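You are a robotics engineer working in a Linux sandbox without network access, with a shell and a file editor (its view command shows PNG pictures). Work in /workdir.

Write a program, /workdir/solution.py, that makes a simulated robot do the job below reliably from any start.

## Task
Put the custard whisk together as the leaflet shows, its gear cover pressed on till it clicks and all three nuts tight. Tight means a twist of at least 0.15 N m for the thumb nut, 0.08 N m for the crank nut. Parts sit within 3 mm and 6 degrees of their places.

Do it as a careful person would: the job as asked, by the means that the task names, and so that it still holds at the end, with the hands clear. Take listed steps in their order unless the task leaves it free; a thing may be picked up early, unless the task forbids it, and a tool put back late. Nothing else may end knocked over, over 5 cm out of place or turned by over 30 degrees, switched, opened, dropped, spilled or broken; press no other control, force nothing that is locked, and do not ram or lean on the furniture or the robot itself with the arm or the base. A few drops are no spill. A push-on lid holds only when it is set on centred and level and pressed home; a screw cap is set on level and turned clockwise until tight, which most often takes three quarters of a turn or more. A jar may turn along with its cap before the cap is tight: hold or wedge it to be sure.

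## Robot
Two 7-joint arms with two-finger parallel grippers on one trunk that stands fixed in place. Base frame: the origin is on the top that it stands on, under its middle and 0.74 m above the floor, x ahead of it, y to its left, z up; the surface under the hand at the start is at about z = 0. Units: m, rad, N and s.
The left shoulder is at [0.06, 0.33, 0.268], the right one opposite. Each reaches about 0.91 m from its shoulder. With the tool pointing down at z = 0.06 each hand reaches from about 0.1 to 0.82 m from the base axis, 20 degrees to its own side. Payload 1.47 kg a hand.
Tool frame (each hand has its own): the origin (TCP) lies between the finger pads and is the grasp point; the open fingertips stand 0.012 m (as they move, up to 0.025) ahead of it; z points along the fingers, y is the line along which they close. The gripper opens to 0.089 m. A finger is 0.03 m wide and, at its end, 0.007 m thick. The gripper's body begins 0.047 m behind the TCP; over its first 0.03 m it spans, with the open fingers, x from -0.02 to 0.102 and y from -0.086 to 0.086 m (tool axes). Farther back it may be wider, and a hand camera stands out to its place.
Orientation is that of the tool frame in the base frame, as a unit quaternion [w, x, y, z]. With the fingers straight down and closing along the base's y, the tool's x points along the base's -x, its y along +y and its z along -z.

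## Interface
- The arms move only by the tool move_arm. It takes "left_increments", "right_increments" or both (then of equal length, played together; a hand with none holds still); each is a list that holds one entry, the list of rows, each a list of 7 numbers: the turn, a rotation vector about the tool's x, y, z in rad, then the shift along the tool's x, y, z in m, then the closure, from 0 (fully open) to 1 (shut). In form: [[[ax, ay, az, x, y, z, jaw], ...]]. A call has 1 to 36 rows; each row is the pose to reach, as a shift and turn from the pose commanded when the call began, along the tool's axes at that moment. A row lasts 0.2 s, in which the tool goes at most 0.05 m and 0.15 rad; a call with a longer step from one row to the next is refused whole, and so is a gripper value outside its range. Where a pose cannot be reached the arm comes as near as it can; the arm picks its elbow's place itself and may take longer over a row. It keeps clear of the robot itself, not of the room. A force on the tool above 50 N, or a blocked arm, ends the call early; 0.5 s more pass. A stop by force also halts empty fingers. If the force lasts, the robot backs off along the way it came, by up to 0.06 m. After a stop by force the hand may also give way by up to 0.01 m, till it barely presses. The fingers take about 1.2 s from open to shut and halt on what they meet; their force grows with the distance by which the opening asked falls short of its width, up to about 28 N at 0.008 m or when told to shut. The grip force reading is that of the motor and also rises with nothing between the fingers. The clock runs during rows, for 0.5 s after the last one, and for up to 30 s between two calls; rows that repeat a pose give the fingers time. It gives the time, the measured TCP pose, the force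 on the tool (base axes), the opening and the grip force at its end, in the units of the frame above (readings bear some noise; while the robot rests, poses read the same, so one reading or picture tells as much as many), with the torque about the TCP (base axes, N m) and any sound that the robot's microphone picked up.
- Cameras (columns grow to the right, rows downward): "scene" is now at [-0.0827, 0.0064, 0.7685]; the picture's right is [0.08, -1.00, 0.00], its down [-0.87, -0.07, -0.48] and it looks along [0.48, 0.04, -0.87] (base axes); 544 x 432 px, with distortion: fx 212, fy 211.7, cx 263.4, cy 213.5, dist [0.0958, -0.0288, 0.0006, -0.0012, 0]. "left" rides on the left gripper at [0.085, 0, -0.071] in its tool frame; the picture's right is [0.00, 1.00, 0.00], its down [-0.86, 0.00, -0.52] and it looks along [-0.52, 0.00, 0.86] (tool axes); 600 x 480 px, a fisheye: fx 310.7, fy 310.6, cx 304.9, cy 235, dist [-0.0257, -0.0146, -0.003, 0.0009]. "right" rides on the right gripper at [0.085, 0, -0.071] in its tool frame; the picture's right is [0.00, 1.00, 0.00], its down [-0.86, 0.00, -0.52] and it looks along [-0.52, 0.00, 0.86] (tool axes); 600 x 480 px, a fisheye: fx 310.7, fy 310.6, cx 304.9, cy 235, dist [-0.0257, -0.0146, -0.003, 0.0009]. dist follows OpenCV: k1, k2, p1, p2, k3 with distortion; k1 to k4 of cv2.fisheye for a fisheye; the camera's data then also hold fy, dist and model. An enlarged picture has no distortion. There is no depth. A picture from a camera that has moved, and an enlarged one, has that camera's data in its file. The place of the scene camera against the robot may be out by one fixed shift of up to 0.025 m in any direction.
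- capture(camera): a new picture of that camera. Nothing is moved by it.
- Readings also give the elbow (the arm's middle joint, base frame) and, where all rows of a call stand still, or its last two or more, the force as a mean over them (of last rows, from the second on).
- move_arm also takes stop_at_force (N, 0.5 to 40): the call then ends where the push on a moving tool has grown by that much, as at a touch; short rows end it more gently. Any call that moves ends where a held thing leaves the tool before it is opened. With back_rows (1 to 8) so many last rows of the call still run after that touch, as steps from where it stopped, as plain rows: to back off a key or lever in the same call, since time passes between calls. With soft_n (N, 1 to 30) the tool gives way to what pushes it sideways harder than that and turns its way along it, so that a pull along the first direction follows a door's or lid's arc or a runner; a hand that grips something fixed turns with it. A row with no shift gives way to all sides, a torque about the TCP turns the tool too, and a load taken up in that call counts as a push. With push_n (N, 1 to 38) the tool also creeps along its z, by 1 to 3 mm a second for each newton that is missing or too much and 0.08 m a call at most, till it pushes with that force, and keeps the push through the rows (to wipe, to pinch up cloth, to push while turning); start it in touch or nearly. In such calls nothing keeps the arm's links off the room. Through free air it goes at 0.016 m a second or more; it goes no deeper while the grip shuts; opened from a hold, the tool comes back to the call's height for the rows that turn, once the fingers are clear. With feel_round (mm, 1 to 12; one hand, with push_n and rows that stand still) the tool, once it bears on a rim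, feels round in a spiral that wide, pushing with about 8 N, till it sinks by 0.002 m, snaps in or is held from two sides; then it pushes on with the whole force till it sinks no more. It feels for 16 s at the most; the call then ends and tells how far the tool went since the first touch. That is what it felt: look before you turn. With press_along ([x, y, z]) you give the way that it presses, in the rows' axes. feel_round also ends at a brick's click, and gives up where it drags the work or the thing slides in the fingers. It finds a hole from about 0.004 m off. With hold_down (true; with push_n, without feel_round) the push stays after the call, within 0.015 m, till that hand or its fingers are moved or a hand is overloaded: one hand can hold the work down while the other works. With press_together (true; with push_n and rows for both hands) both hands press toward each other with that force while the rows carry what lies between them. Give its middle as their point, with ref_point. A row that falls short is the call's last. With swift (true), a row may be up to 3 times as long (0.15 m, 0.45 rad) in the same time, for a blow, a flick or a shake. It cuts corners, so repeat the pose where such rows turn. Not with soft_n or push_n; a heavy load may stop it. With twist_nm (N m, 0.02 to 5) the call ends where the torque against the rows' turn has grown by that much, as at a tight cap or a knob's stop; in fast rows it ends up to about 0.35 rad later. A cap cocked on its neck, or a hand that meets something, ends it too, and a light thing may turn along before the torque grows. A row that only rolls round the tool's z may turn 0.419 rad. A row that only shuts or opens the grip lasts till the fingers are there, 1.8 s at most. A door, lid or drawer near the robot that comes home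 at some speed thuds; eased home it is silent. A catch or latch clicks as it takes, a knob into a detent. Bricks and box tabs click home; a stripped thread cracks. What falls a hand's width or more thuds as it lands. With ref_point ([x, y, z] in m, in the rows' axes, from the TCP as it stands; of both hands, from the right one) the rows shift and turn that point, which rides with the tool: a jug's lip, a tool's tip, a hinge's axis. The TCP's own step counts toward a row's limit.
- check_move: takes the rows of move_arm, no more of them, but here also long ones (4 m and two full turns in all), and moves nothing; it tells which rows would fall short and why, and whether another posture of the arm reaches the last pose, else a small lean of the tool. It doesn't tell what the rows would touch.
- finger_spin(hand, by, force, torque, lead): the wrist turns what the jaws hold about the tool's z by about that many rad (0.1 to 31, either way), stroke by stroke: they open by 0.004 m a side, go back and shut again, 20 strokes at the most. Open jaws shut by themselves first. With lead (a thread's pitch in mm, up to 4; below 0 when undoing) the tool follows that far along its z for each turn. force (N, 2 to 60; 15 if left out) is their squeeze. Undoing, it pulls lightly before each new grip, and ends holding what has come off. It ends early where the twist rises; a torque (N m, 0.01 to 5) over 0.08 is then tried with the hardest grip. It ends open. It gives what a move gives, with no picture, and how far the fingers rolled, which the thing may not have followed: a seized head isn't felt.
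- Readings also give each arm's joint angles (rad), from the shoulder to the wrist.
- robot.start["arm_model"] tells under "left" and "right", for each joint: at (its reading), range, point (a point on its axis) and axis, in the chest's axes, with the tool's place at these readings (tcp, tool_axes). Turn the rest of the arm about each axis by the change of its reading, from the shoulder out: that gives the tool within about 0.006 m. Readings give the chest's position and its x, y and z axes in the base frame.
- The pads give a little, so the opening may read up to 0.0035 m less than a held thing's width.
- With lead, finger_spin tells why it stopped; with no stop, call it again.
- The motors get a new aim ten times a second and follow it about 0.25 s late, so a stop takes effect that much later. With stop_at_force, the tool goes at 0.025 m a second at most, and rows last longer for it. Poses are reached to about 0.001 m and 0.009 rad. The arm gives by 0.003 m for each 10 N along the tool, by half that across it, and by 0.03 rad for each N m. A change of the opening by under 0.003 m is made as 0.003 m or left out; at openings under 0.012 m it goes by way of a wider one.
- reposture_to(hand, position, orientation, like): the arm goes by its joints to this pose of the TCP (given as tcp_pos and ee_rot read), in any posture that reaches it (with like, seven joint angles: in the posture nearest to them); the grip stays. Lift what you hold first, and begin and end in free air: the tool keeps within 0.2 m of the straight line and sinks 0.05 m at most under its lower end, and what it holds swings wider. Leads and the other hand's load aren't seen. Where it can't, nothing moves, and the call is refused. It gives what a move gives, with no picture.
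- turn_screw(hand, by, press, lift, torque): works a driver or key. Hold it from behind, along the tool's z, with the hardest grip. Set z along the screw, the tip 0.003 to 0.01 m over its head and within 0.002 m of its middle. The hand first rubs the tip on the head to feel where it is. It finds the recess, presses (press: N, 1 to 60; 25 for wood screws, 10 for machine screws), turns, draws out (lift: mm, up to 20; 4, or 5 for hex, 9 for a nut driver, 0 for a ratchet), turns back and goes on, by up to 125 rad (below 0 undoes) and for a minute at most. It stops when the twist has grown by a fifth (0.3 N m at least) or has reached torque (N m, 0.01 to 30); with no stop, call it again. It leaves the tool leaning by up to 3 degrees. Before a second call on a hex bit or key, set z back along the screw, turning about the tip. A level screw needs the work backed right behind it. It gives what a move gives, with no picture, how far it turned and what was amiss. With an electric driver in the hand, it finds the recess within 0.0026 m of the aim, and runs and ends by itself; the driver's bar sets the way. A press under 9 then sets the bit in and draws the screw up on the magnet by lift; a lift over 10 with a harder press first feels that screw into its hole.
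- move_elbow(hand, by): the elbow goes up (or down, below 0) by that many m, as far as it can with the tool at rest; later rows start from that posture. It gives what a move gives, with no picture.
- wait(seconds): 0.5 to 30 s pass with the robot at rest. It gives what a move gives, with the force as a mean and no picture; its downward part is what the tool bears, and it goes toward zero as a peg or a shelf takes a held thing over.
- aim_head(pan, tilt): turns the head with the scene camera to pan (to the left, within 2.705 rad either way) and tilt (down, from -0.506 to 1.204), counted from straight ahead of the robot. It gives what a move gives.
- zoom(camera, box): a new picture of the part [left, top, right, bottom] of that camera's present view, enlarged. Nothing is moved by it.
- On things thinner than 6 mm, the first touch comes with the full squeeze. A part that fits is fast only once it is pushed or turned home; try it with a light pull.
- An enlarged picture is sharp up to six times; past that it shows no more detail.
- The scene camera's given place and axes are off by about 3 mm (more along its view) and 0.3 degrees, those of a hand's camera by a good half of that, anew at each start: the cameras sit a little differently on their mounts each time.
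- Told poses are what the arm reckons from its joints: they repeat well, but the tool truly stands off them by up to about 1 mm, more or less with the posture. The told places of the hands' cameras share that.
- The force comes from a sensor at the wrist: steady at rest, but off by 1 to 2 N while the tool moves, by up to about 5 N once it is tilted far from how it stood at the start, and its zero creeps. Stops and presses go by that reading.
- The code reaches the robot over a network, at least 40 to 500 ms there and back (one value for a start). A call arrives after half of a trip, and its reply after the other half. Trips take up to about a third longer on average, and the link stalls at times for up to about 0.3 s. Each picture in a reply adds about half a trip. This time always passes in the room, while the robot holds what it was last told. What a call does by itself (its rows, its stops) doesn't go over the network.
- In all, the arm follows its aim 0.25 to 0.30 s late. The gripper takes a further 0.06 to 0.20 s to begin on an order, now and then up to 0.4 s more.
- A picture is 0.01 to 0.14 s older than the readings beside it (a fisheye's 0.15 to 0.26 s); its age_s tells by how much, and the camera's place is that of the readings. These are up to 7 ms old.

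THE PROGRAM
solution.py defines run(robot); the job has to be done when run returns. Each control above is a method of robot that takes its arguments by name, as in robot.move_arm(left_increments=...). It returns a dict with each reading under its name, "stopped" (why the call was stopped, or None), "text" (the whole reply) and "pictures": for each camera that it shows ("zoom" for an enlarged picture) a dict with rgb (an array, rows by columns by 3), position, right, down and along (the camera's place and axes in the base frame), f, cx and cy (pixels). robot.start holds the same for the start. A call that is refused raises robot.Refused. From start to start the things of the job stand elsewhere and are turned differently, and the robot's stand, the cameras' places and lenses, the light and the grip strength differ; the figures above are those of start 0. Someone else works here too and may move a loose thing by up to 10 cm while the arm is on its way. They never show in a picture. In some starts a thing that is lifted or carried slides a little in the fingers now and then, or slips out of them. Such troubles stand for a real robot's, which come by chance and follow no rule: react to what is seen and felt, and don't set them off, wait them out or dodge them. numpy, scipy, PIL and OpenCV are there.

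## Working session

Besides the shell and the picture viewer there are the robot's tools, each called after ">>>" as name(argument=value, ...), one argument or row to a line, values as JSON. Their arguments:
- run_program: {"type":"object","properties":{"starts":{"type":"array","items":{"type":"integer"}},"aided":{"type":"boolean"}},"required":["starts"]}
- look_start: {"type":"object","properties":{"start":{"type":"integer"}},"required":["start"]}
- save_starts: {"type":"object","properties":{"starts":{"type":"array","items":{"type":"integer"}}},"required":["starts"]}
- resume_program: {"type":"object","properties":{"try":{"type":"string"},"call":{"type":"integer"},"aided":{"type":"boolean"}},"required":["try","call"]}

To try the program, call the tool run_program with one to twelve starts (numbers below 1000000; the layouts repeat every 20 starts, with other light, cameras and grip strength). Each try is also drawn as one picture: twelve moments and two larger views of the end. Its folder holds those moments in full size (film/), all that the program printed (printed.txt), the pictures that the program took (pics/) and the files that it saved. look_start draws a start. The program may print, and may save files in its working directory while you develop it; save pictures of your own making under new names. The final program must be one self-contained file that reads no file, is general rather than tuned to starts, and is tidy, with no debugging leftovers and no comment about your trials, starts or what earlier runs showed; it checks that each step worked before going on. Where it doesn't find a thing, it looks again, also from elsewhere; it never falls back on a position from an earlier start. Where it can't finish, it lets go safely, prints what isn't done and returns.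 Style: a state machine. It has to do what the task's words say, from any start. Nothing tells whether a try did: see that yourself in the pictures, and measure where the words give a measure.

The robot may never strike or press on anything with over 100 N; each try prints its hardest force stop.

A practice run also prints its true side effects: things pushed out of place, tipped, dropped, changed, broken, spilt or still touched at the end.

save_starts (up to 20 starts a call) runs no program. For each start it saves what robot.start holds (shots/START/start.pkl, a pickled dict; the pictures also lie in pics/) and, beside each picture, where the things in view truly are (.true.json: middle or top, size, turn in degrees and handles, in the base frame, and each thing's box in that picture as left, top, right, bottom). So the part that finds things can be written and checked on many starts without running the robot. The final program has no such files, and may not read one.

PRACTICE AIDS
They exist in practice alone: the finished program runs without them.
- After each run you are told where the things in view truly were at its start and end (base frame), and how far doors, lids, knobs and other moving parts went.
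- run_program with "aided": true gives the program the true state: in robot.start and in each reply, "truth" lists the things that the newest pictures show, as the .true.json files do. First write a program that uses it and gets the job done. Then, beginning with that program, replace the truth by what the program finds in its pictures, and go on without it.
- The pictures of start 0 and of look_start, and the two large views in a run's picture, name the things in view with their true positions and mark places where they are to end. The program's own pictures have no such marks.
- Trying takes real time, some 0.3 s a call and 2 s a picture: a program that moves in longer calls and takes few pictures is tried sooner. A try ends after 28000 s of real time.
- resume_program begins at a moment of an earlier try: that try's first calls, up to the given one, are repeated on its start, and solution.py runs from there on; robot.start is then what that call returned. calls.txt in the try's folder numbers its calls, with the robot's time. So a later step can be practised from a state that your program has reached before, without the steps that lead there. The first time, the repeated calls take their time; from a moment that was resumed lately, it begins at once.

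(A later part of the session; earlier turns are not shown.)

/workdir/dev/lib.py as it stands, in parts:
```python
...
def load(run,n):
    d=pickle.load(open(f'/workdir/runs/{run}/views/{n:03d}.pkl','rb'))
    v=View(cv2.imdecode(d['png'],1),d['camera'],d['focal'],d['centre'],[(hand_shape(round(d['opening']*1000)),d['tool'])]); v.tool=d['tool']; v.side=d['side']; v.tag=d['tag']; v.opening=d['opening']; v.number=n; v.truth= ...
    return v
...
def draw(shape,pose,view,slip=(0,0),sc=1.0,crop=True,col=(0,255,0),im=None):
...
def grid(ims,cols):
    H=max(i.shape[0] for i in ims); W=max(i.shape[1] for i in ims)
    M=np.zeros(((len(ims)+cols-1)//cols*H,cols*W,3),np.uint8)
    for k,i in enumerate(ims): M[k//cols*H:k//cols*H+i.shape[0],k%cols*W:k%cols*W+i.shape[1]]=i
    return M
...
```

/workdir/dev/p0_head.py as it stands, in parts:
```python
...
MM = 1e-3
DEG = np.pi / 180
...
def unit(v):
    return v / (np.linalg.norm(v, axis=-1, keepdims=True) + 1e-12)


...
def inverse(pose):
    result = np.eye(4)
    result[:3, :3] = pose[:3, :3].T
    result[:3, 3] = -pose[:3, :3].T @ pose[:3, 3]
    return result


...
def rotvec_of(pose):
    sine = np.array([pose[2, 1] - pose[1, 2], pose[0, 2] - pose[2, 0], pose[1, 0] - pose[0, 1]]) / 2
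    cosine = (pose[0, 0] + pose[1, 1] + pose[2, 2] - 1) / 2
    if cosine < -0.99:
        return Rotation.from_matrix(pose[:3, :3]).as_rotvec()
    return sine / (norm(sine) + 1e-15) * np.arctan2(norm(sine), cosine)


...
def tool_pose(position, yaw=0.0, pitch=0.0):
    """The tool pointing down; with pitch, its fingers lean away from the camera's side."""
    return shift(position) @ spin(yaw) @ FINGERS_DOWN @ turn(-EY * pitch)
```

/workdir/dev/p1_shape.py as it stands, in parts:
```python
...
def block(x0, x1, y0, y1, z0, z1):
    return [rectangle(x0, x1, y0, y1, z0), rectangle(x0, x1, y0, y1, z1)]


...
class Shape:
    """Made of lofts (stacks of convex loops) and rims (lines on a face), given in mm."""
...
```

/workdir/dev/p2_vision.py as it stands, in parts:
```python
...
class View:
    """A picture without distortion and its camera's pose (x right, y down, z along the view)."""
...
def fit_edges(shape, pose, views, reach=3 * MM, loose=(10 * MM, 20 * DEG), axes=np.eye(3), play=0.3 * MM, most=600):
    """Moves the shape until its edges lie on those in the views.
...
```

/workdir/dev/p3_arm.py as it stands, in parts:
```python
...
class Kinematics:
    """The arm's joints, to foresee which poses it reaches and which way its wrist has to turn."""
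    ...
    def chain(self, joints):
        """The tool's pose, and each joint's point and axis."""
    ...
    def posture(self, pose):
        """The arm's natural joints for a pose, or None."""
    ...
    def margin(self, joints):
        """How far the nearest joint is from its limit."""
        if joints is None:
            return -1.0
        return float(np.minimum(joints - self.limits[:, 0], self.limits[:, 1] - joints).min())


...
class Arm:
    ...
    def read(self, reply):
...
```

View /workdir/v/l0.png

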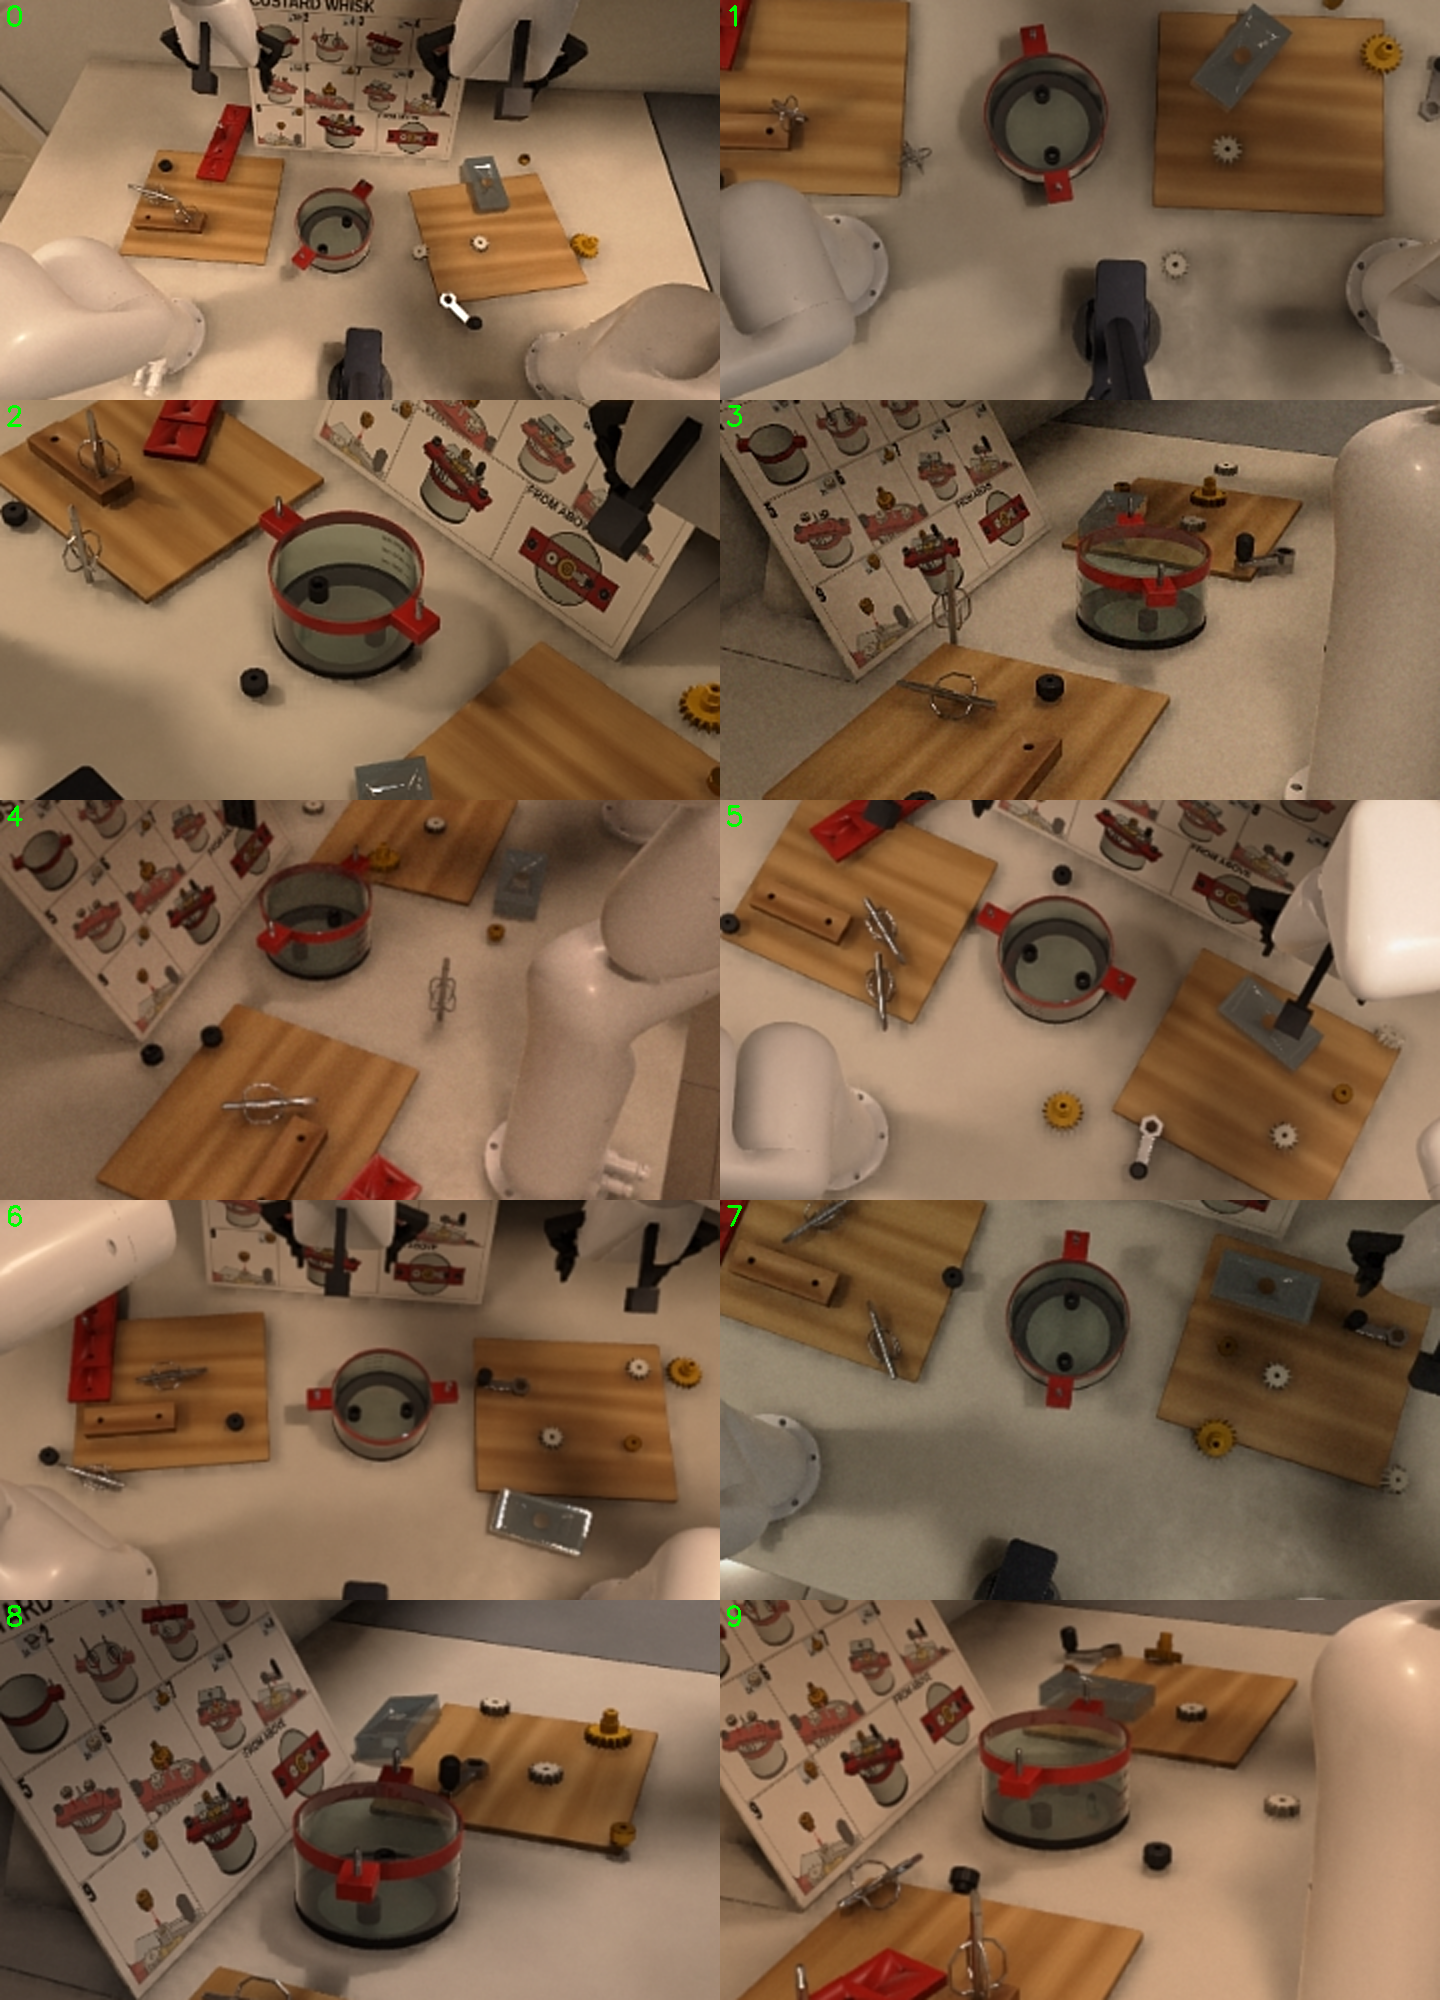

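```bash
cd /workdir && python3 - <<'E'
import pickle
for r in ('004_start0','005_start0'):
    L=pickle.load(open(f'runs/{r}/log.pkl','rb')); print([(i,l[0]) for i,l in enumerate(L)])
E
cat shots/0/pics/000_scene.true.json | head -c 2500; python3 - <<'E'
import pickle
st=pickle.load(open('/workdir/shots/0/start.pkl','rb')); print(st.keys()); print(st['arm_model']['left']); print(st['text'][:1500])
E
```

```text
[(0, 'fingerA'), (1, 'fingerB'), (2, 'fingers'), (3, 'fingerA'), (4, 'fingerB'), (5, 'fingers'), (6, 'sg'), (7, 'sg'), (8, 'sg'), (9, 'sg'), (10, 'sg'), (11, 'sg'), (12, 'lg'), (13, 'lg'), (14, 'lg'), (15, 'lg'), (16, 'lg'), (17, 'lg'), (18, 'cover'), (19, 'cover'), (20, 'cover'), (21, 'cover'), (22, 'cover'), (23, 'cover'), (24, 'cnut'), (25, 'cnut'), (26, 'cnut'), (27, 'crank'), (28, 'crank'), (29, 'crank'), (30, 'tnut'), (31, 'tnut'), (32, 'tnut'), (33, 'blie'), (34, 'blie'), (35, 'blie'), (36, 'bstand'), (37, 'bstand'), (38, 'bstand'), (39, 'bstand'), (40, 'bstand'), (41, 'bstand'), (42, 'bridge'), (43, 'bridge'), (44, 'bridge'), (45, 'bridge'), (46, 'bridge'), (47, 'bridge'), (48, 'jar'), (49, 'jar'), (50, 'jar'), (51, 'jar'), (52, 'jar'), (53, 'jar')]
[(0, 'tnut'), (1, 'tnut'), (2, 'tnut'), (3, 'blie'), (4, 'blie'), (5, 'blie'), (6, 'bstand'), (7, 'bstand'), (8, 'bstand'), (9, 'btip'), (10, 'bridge'), (11, 'bridge'), (12, 'bridge'), (13, 'bridge'), (14, 'bridge'), (15, 'bridge'), (16, 'post'), (17, 'jar'), (18, 'jar'), (19, 'jar'), (20, 'jar'), (21, 'jar'), (22, 'jar'), (23, 'stud'), (24, 'socket'), (25, 'closed'), (26, 'closed'), (27, 'closed'), (28, 'closed'), (29, 'closed')]
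{"time_s": 0.0, "things": [{"name": "whisk jar", "centre": [0.262, 0.065, 0.053], "size": [0.204, 0.136, 0.105], "yaw": -32.0, "tilt": 0, "foot_top_z": [0.0, 0.105], "box": [236, 199, 277, 247]}, {"name": "whisk bridge", "centre": [0.472, 0.322, 0.039], "size": [0.21, 0.058, 0.062], "yaw": -4.0, "tilt": 4, "foot_top_z": [0.0, 0.078], "box": [187, 162, 216, 201]}, {"name": "beater", "centre": [0.323, 0.432, 0.025], "size": [0.034, 0.034, 0.102], "yaw": -105.0, "tilt": 92, "foot_top_z": [0.007, 0.044], "box": [154, 201, 177, 213]}, {"name": "small gear", "centre": [0.245, -0.097, 0.012], "size": [0.033, 0.033, 0.012], "yaw": 98.0, "tilt": 23, "foot_top_z": [-0.001, 0.025], "box": [296, 232, 304, 240]}, {"name": "beater", "centre": [0.268, 0.34, 0.061], "size": [0.034, 0.034, 0.102], "yaw": 90.0, "tilt": 0, "foot_top_z": [0.01, 0.112], "box": [176, 209, 189, 222]}, {"name": "small gear", "centre": [0.271, -0.207, 0.016], "size": [0.033, 0.033, 0.012], "yaw": 109.0, "tilt": 0, "foot_top_z": [0.01, 0.022], "box": [325, 227, 335, 237]}, {"name": "large gear", "centre": [0.286, -0.401, 0.023], "size": [0.049, 0.049, 0.035], "yaw": -80.0, "tilt": 13, "foot_top_z": [0.0, 0.045], "box": [375, 226, 389, 239]}, {"name": "crank", "centre": [0.138, -0.163, 0.027], "size": [0.078, 0.024, 0.04], "yaw": -131.0, "tilt": 12, "foot_top_z": [-0.001, 0.054], "box": [309, 255, 331, 275]}, {"name": "thumb nut", "centre": [0.199, 0.488, 0.009], "size": [0.025, 0.025, 0.018], "yaw": -151.0, "tilt": 0, "foot_top_z": [0.0, 0.018]}, {"name": "thumb nut", "centre": [0.39, 0.425, 0.019], "size": [0.025, 0.025, 0.018], "yaw": 30.0, "tilt": 0, "foot_top_z": [0.01, 0.028], "box": [169, 190, 176, 196]}, {"name": "gear cover", "centre": [0.4, -0.224, 0.023], "size": [0.118, 0.058, 0.025], "yaw": 12.0, "tilt":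 0, "foot_top_z": [0.01, 0.035], "box": [321, 188, 345, 217]}, {"name": "crank nut", "centre": [0.48, -0.315, 0.008], "size": [0.023, 0.023, 0.016], "yaw": 86.0, "tilt": 180, "foot_top_z": [0.0, 0.016], "box": [349, 186, 355, 193]}, {"name": "beater board", "centre": [0.318, 0.325, 0.014], "size": [0.27, 0.24, 0.028], "yaw": -90.0, "tilt": 0, "foot_top_z": [0.0, 0.028], "box": [150, 185, 233, 243]}, {"name": "whisk leaflet", "centre": [0.563, 0.05, 0.133], "size": [0.42, 0.193, 0.265], "yaw": -90.0, "tilt": 0, "foot_top_z": [0.0, 0.265], "box": [212, 104, 323, 191]}, {"name": "gear board", "centre": [0.298, -0.234, 0.005], "size": [0.27, 0.24, 0.01], "yaw": -76.0, "tilt": 0, "foot_top_z"dict_keys(['stopped', 'text', 'time_s', 'left_tcp_pos', 'left_ee_rot', 'left_ft_force', 'left_moment', 'left_opening', 'left_finger_force', 'left_joint angles', 'left_elbow', 'right_tcp_pos', 'right_ee_rot', 'right_ft_force', 'right_moment', 'right_opening', 'right_finger_force', 'right_joint angles', 'right_elbow', 'chest position', 'chest axes', 'head pan, tilt', 'pictures', 'arm_model'])
{'at': [0.64071, -0.42691, -0.30281, 2.32775, -0.12985, 1.22627, -2.73161], 'range': [[-3.05433, 3.05433], [-2.02458, 2.05949], [-3.05433, 3.05433], [-0.05236, 3.15905], [-3.05433, 3.05433], [-1.65806, 3.10669], [-3.05433, 3.05433]], 'point': [[0.06, 0.33, 0.0], [0.06, 0.33, 0.0], [-0.0372, 0.4025, 0.2667], [0.0087, 0.3878, 0.2875], [0.3324, 0.2588, 0.2441], [0.3324, 0.2588, 0.2441], [0.4021, 0.2286, 0.1471]], 'axis': [[0.0, 0.0, -1.0], [0.5978, 0.8017, 0.0], [0.3319, -0.2475, -0.9103], [0.3529, 0.9275, -0.1235], [-0.8638, 0.3737, 0.3379], [0.3965, 0.918, -0.0017], [0.0007, 0.0015, 1.0]], 'slides': [False, False, False, False, False, False, False], 'tcp': [0.402, 0.2283, -0.0027], 'tool_axes': [[-1.0,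 -0.0023, 0.0007], [-0.0023, 1.0, -0.0015], [-0.0007, -0.0015, -1.0]]}
time_s: 0.0
left_tcp_pos: [0.4019, 0.2284, 0.2653]
left_ee_rot: [0.0, -0.002, 1.0, -0.001]
left_ft_force: [0.0, 0.0, 0.0]
left_moment: [0.0, 0.0, 0.0]
left_opening: 0.0888
left_finger_force: 0.0
left_joint angles: [0.641, -0.428, -0.304, 2.328, -0.129, 1.227, -2.731]
left_elbow: [0.0088, 0.388, 0.555]
right_tcp_pos: [0.2998, -0.1146, 0.3693]
right_ee_rot: [0.0, 0.001, 1.0, 0.0]
right_ft_force: [0.0, 0.0, 0.0]
right_moment: [0.0, 0.0, 0.0]
right_opening: 0.0888
right_finger_force: 0.0
right_joint angles: [0.773, -0.515, -0.03, 2.115, -0.014, 1.541, -2.393]
right_elbow: [-0.0089, -0.4, 0.5489]
chest position: [0.0, -0.0001, 0.2678]
chest axes: [[1.0, 0.0004, 0.0], [-0.0004, 1.0, 0.0], [0.0, 0.0, 1.0]]
head pan, tilt: [0.082, 1.065]
```

```bash
cd /workdir && cat > /tmp/f1.py <<'E'
exec(open('/workdir/dev/lib.py').read())
ims=[]
for run in sorted(glob.glob('/workdir/runs/00[67]_*')):
    run=run.split('/')[-1]
    V=[load(run,n) for n in range(len(glob.glob(f'/workdir/runs/{run}/views/*.pkl')))]
    F=[v for v in V if v.tag=='finger']; print(run,[(v.number,v.side,v.rgb.shape) for v in F])
    if run in ('006_start0','007_start9','007_start17'):
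        for v in F[-2:]: ims.append((255*(v.rgb[:,:,::-1]/255.)**0.55).astype(np.uint8))
cv2.imwrite('v/a.png',cv2.resize(grid(ims,4),None,fx=0.7,fy=0.7,interpolation=cv2.INTER_AREA))
E
python3 /tmp/f1.py
```

```text
006_start0 [(4, 'right', (600, 600, 3)), (5, 'right', (600, 600, 3)), (14, 'left', (600, 600, 3)), (15, 'left', (600, 600, 3))]
006_start1 [(4, 'right', (600, 600, 3)), (5, 'right', (600, 600, 3)), (14, 'left', (600, 600, 3)), (15, 'left', (600, 600, 3))]
006_start13 [(4, 'right', (600, 600, 3)), (5, 'right', (600, 600, 3)), (14, 'left', (600, 600, 3)), (15, 'left', (600, 600, 3))]
007_start0 [(12, 'left', (600, 600, 3)), (13, 'left', (600, 600, 3))]
007_start1 [(12, 'left', (600, 600, 3)), (13, 'left', (600, 600, 3))]
007_start12 [(12, 'left', (600, 600, 3)), (13, 'left', (600, 600, 3))]
007_start13 [(12, 'left', (600, 600, 3)), (13, 'left', (600, 600, 3))]
007_start17 [(12, 'left', (600, 600, 3)), (13, 'left', (600, 600, 3))]
007_start19 [(12, 'left', (600, 600, 3)), (13, 'left', (600, 600, 3))]
007_start4 [(12, 'left', (600, 600, 3)), (13, 'left', (600, 600, 3))]
007_start5 []
007_start6 [(12, 'left', (600, 600, 3)), (13, 'left', (600, 600, 3))]
007_start9 [(12, 'left', (600, 600, 3)), (13, 'left', (600, 600, 3))]
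```

View /workdir/v/a.png

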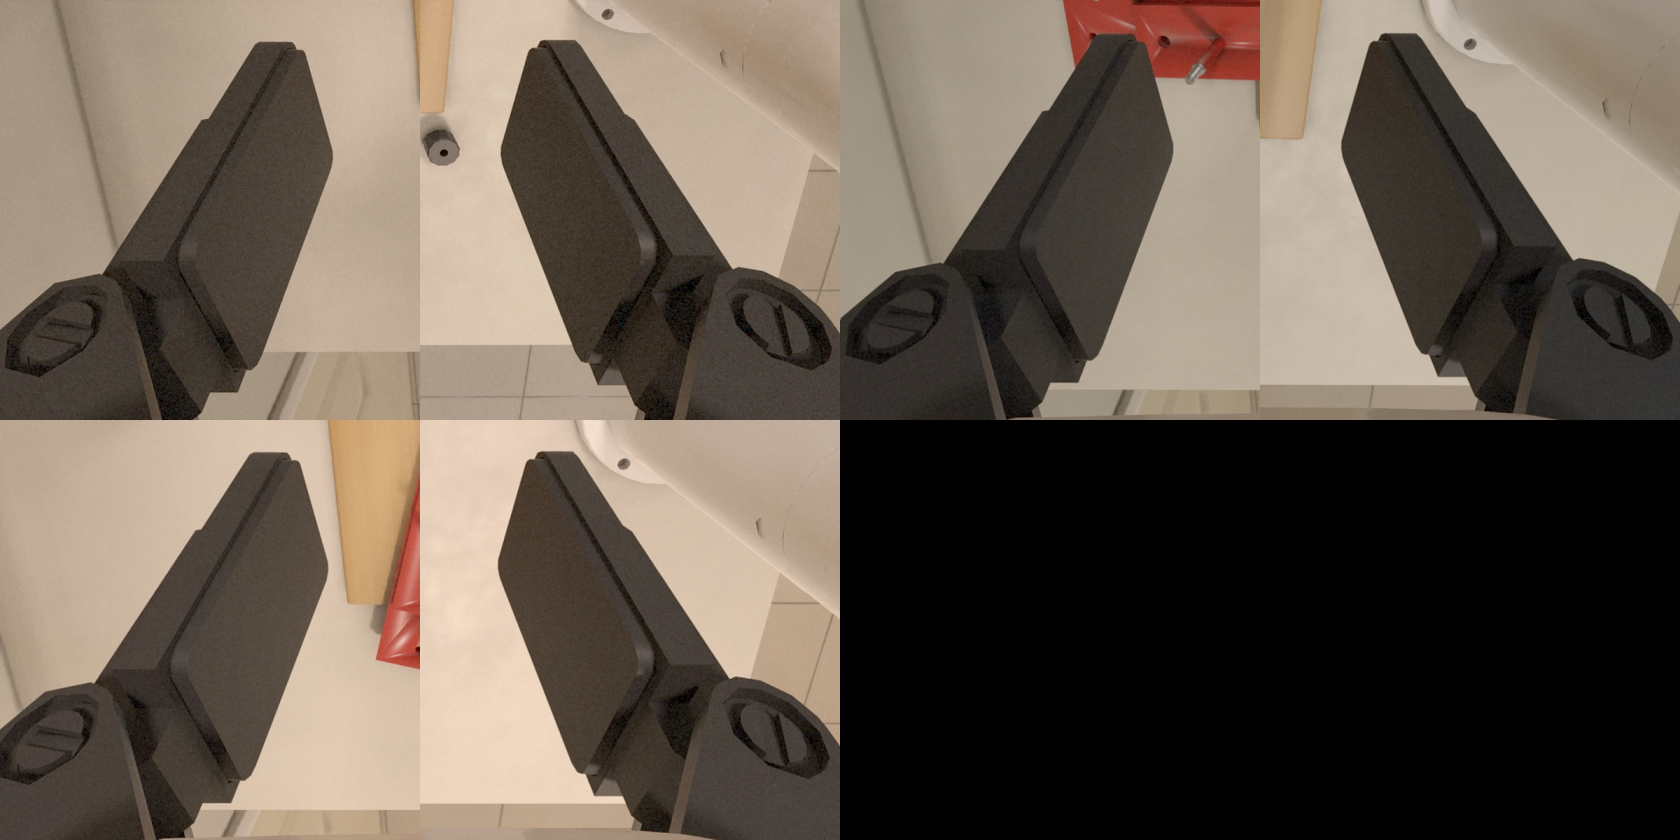

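```bash
cd /workdir && cat > /tmp/f2.py <<'E'
exec(open('/workdir/dev/lib.py').read())
lines=[((-13.56,44.4,-22),(-13.56,44.49,9)),((-12,44.4,9.57),(12,44.4,9.71)),((15,52.34,-3),(15,52.3,9)),((15,47.5,10.37),(15,50.5,10.37)),((15,53.23,-23),(15,53.18,-8))]
FING=Shape([], [(np.array(l)*[1,s,1],unit(np.array([1.,0,-1]))) for l in lines for s in (1,-1)],[block(-1,1,-1,1,20,22)],0.3)
ims=[]
for run in sorted(glob.glob('/workdir/runs/00[67]_*')):
    run=run.split('/')[-1]
    V=[load(run,n) for n in range(len(glob.glob(f'/workdir/runs/{run}/views/*.pkl')))]
    F=[v for v in V if v.tag=='finger']
    for i in range(0,len(F),2):
        vs=[]
        for v in F[i:i+2]:
            g=cv2.GaussianBlur(v.rgb,(0,0),1).max(2).astype(np.float32); dark=np.percentile(g,20); light=np.percentile(g,70)
            m=np.clip(g,0.65*dark+0.35*light,0.35*dark+0.65*light); m=(m-m.min())/(np.ptp(m)+1e-6)*200
            vs.append(View(np.dstack([m]*3),v.camera,v.focal,v.centre))
        tool=F[i].tool
        f=fit_edges(FING,tool,vs,6*MM,(4*MM,0.2*DEG),play=0.01*MM); f=fit_edges(FING,f.pose,vs,1.5*MM,(4*MM,0.2*DEG),play=0.01*MM)
        g=fit_edges(FING,f.pose,vs,1*MM,(4*MM,3*DEG),play=0.01*MM)
        d=inverse(tool)@f.pose; e=inverse(tool)@g.pose
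        print(run,F[i].side,'op %.2f'%(F[i].opening*1000),np.round(f.scores,2),d[:3,3]*1000,rotvec_of(d)/DEG,'| free',np.round(g.scores,2),e[:3,3]*1000,rotvec_of(e)/DEG)
E
python3 /tmp/f2.py
```

```text
006_start0 right op 88.80 [0.61 0.62] [-3.67  0.52  1.34] [-0.12 -0.04 -0.16] | free [0.53 0.7 ] [-3.15  0.38  1.33] [-0.37 -0.32 -0.07]
006_start0 left op 88.80 [0.67 0.57] [-1.98  0.81 -0.93] [ 0.17  0.19 -0.17] | free [0.68 0.51] [-1.9   0.58 -0.93] [-0.22 -0.23 -0.6 ]
006_start1 right op 88.90 [0.64 0.64] [ 0.21 -0.83  1.68] [ 0.12 -0.27 -0.04] | free [0.64 0.64] [ 0.19 -0.83  1.68] [ 0.13 -0.35 -0.02]
006_start1 left op 88.90 [0.6  0.62] [ 2.1   1.21 -0.01] [0.05 0.16 0.08] | free [0.61 0.6 ] [ 2.11  1.21 -0.01] [0.05 0.22 0.08]
006_start13 right op 88.90 [0.7  0.67] [ 1.4  -2.12 -1.3 ] [-0.23  0.05 -0.18] | free [0.7  0.67] [ 1.4  -2.14 -1.3 ] [-0.27  0.1  -0.21]
006_start13 left op 88.90 [0.53 0.66] [ 1.37  1.71 -0.5 ] [-0.01 -0.28  0.12] | free [0.52 0.69] [ 1.37  1.74 -0.51] [ 0.05 -0.38  0.2 ]
007_start0 left op 88.80 [0.67 0.56] [-1.99  0.82 -0.9 ] [ 0.18  0.2  -0.17] | free [0.68 0.5 ] [-1.91  0.58 -0.91] [-0.23 -0.26 -0.61]
007_start1 left op 88.90 [0.63 0.58] [ 2.19  1.18 -0.04] [-0.04  0.4  -0.1 ] | free [0.68 0.58] [ 2.26  1.15 -0.  ] [-0.1  0.8 -0.3]
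007_start12 left op 88.80 [0.58 0.61] [ 0.   -0.65  1.4 ] [-0.14  0.06 -0.14] | free [0.76 0.48] [ 0.2  -0.52  1.42] [ 0.08 -0.45 -0.36]
007_start13 left op 88.90 [0.54 0.66] [ 1.37  1.69 -0.5 ] [-0.03 -0.29  0.08] | free [0.52 0.69] [ 1.37  1.72 -0.5 ] [ 0.02 -0.38  0.15]
007_start17 left op 88.90 [0.57 0.59] [ 1.03  0.68 -0.35] [-0.01 -0.23  0.17] | free [0.56 0.64] [ 0.98  0.69 -0.34] [ 0.01 -0.35  0.26]
007_start19 left op 88.70 [0.64 0.75] [1.56 0.32 0.71] [ 0.03 -0.08  0.02] | free [0.64 0.75] [1.56 0.32 0.71] [ 0.03 -0.1   0.02]
007_start4 left op 88.70 [0.63 0.66] [-2.38  0.16  4.06] [-0.05  0.36  0.  ] | free [0.62 0.65] [-2.29  0.03  4.02] [-0.29 -0.09 -0.14]
007_start6 left op 88.70 [0.73 0.56] [0.33 0.38 1.16] [ 0.04  0.07 -0.2 ] | free [0.76 0.56] [0.36 0.33 1.16] [-0.04  0.13 -0.32]
007_start9 left op 88.80 [0.66 0.55] [-0.21 -0.55 -0.73] [-0.02  0.18 -0.09] | free [0.7  0.55] [-0.2  -0.57 -0.72] [-0.07  0.25 -0.22]
```

```bash
cd /workdir && cat >> /tmp/f2.py <<'E'
        if run in ('007_start4','007_start12'):
            for v in F[i:i+2]:
                v.blockers=[]; im=draw(FING,f.pose,v,crop=False); ims.append(im[30:430,100:500])
cv2.imwrite('v/a.png',grid(ims,4))
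E
python3 /tmp/f2.py >/dev/null
```

```text
(no output)
```

View /workdir/v/a.png

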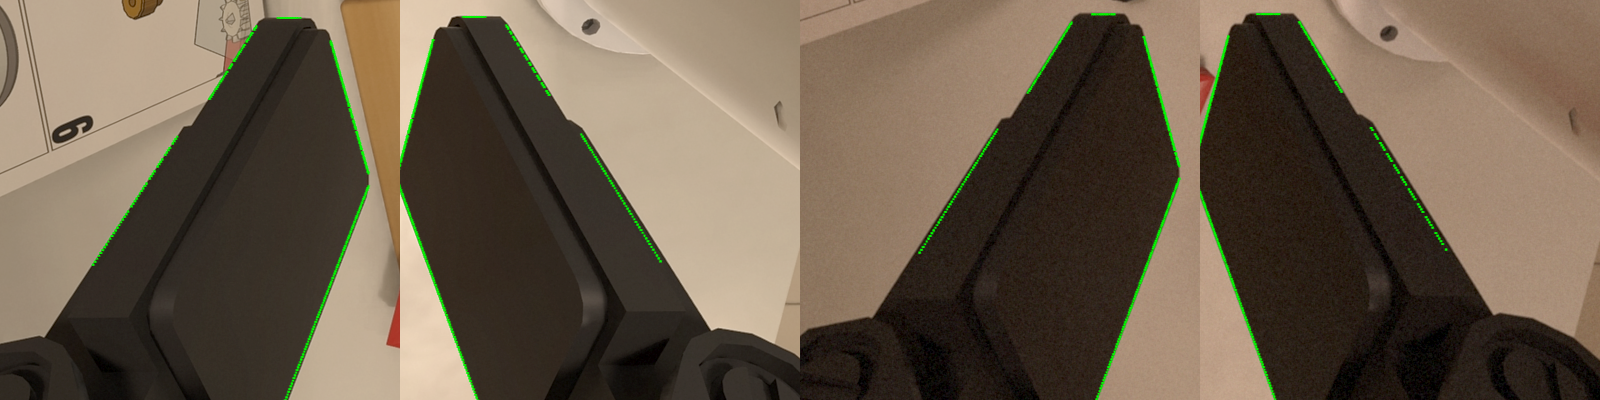

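```bash
cd /workdir && cat > /tmp/k1.py <<'E'
exec(open('/workdir/dev/lib.py').read())
st=pickle.load(open('/workdir/shots/0/start.pkl','rb')); K=Kinematics(st,'left')
for r in (0.14,0.17,0.2,0.22,0.26,0.4,0.6,0.7):
  for yaw,p in ((180,0),(90,0),(20,0),(180,30),(20,-30),(20,30)):
    T=tool_pose([0.06+r,0.33,0.04],yaw*DEG,p*DEG); t=time.time(); q=K.posture(T)
    if q is None: print(r,yaw,p,None); continue
    _,pts,_=K.chain(q); 
    if yaw!=90 and (p==0 or r<0.21): print(r,yaw,p,q,'m%.2f'%K.margin(q),'wrist',pts[5],'p6',pts[6],'%.0fms'%((time.time()-t)*1000))
E
python3 /tmp/k1.py; grep -h -i "short" runs/00[3-7]*/printed.txt runs/00[3-7]*/log.txt | cut -c1-330 | sort | uniq | head -12
```

```text
0.14 180 0 [ 0.   -1.33 -0.    3.42 -0.    1.05  0.  ] m-0.26 wrist [0.12 0.33 0.29] p6 [0.2  0.33 0.19] 4ms
0.14 20 0 [-0.   -1.33  0.    3.42  0.    1.05 -2.79] m-0.26 wrist [0.12 0.33 0.29] p6 [0.2  0.33 0.19] 3ms
0.14 180 30 [-0.   -0.26  0.    2.94 -0.    0.98 -0.  ] m0.22 wrist [0.26 0.33 0.29] p6 [0.27 0.33 0.17] 3ms
0.14 20 -30 [-0.13 -0.27 -0.01  2.95  0.12  0.98 -3.03] m0.02 wrist [0.25 0.36 0.29] p6 [0.27 0.36 0.17] 3ms
0.14 20 30 None
0.17 180 0 [-0.   -0.84  0.    3.29  0.    0.69 -0.  ] m-0.14 wrist [0.15 0.33 0.29] p6 [0.23 0.33 0.19] 3ms
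0.17 20 0 [-0.   -0.84  0.    3.29  0.    0.69 -2.79] m-0.14 wrist [0.15 0.33 0.29] p6 [0.23 0.33 0.19] 3ms
0.17 180 30 [ 0.   -0.15 -0.    2.84 -0.    0.98  0.  ] m0.32 wrist [0.29 0.33 0.29] p6 [0.3  0.33 0.17] 3ms
0.17 20 -30 [-0.11 -0.17 -0.01  2.85  0.13  0.97 -3.02] m0.03 wrist [0.28 0.36 0.29] p6 [0.3  0.36 0.17] 3ms
0.17 20 30 [-0.44 -0.87  0.35  3.29 -2.33 -0.23 -0.54] m-0.13 wrist [0.15 0.34 0.29] p6 [0.16 0.3  0.17] 7ms
0.2 180 0 [-0.   -0.59  0.    3.19  0.    0.54 -0.  ] m-0.03 wrist [0.18 0.33 0.29] p6 [0.26 0.33 0.19] 3ms
0.2 20 0 [-0.   -0.59  0.    3.19  0.    0.54 -2.8 ] m-0.03 wrist [0.18 0.33 0.29] p6 [0.26 0.33 0.19] 3ms
0.2 180 30 [ 0.   -0.06 -0.    2.74 -0.    0.99  0.  ] m0.42 wrist [0.32 0.33 0.29] p6 [0.33 0.33 0.17] 3ms
0.2 20 -30 [-0.1  -0.07 -0.01  2.75  0.14  0.98 -3.02] m0.04 wrist [0.31 0.36 0.29] p6 [0.33 0.36 0.17] 3ms
0.2 20 30 [-0.5  -0.8   0.07  3.4  -1.7  -0.1  -1.51] m-0.24 wrist [0.12 0.36 0.26] p6 [0.19 0.3  0.17] 7ms
0.22 180 0 [-0.   -0.47  0.    3.12  0.    0.49 -0.  ] m0.04 wrist [0.2  0.33 0.29] p6 [0.28 0.33 0.19] 3ms
0.22 20 0 [-0.   -0.47  0.    3.12  0.    0.49 -2.8 ] m0.04 wrist [0.2  0.33 0.29] p6 [0.28 0.33 0.19] 3ms
0.26 180 0 [-0.   -0.28  0.    2.99  0.    0.44 -0.  ] m0.17 wrist [0.24 0.33 0.29] p6 [0.32 0.33 0.19] 3ms
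0.26 20 0 [-0.   -0.28  0.    2.99  0.    0.44 -2.79] m0.17 wrist [0.24 0.33 0.29] p6 [0.32 0.33 0.19] 4ms
0.4 180 0 [ 0.01  0.14 -0.01  2.51  0.    0.5  -0.  ] m0.65 wrist [0.38 0.33 0.29] p6 [0.46 0.33 0.19] 3ms
0.4 20 0 [ 0.01  0.14 -0.01  2.51  0.    0.5  -2.8 ] m0.26 wrist [0.38 0.33 0.29] p6 [0.46 0.33 0.19] 3ms
0.6 180 0 [ 0.01  0.66 -0.01  1.66  0.01  0.81 -0.01] m1.40 wrist [0.58 0.33 0.29] p6 [0.66 0.33 0.19] 3ms
0.6 20 0 [ 0.    0.66 -0.01  1.67  0.    0.81 -2.8 ] m0.26 wrist [0.58 0.33 0.29] p6 [0.66 0.33 0.19] 3ms
0.6 180 30 None
0.7 180 0 [ 0.    1.06 -0.01  0.95  0.01  1.12 -0.01] m1.00 wrist [0.68 0.33 0.29] p6 [0.76 0.33 0.19] 3ms
0.7 20 0 [-0.    1.06  0.    0.96 -0.    1.12 -2.79] m0.26 wrist [0.68 0.33 0.29] p6 [0.76 0.33 0.19] 3ms
0.7 180 30 None
0.7 20 -30 None
1.5237793922424316 {'stopped': None, 'text': 'left hand would fall short: row 2 (row 2: the arm is stretched; short by 0.061 m and 0.0 rad; no clear posture reaches the last pose from here; it does with the tool turned by [-0.524, 0.0, 0.0] rad about the base axes)', 'left hand would fall short': 'row 2 (row 2: the arm is stretc
```

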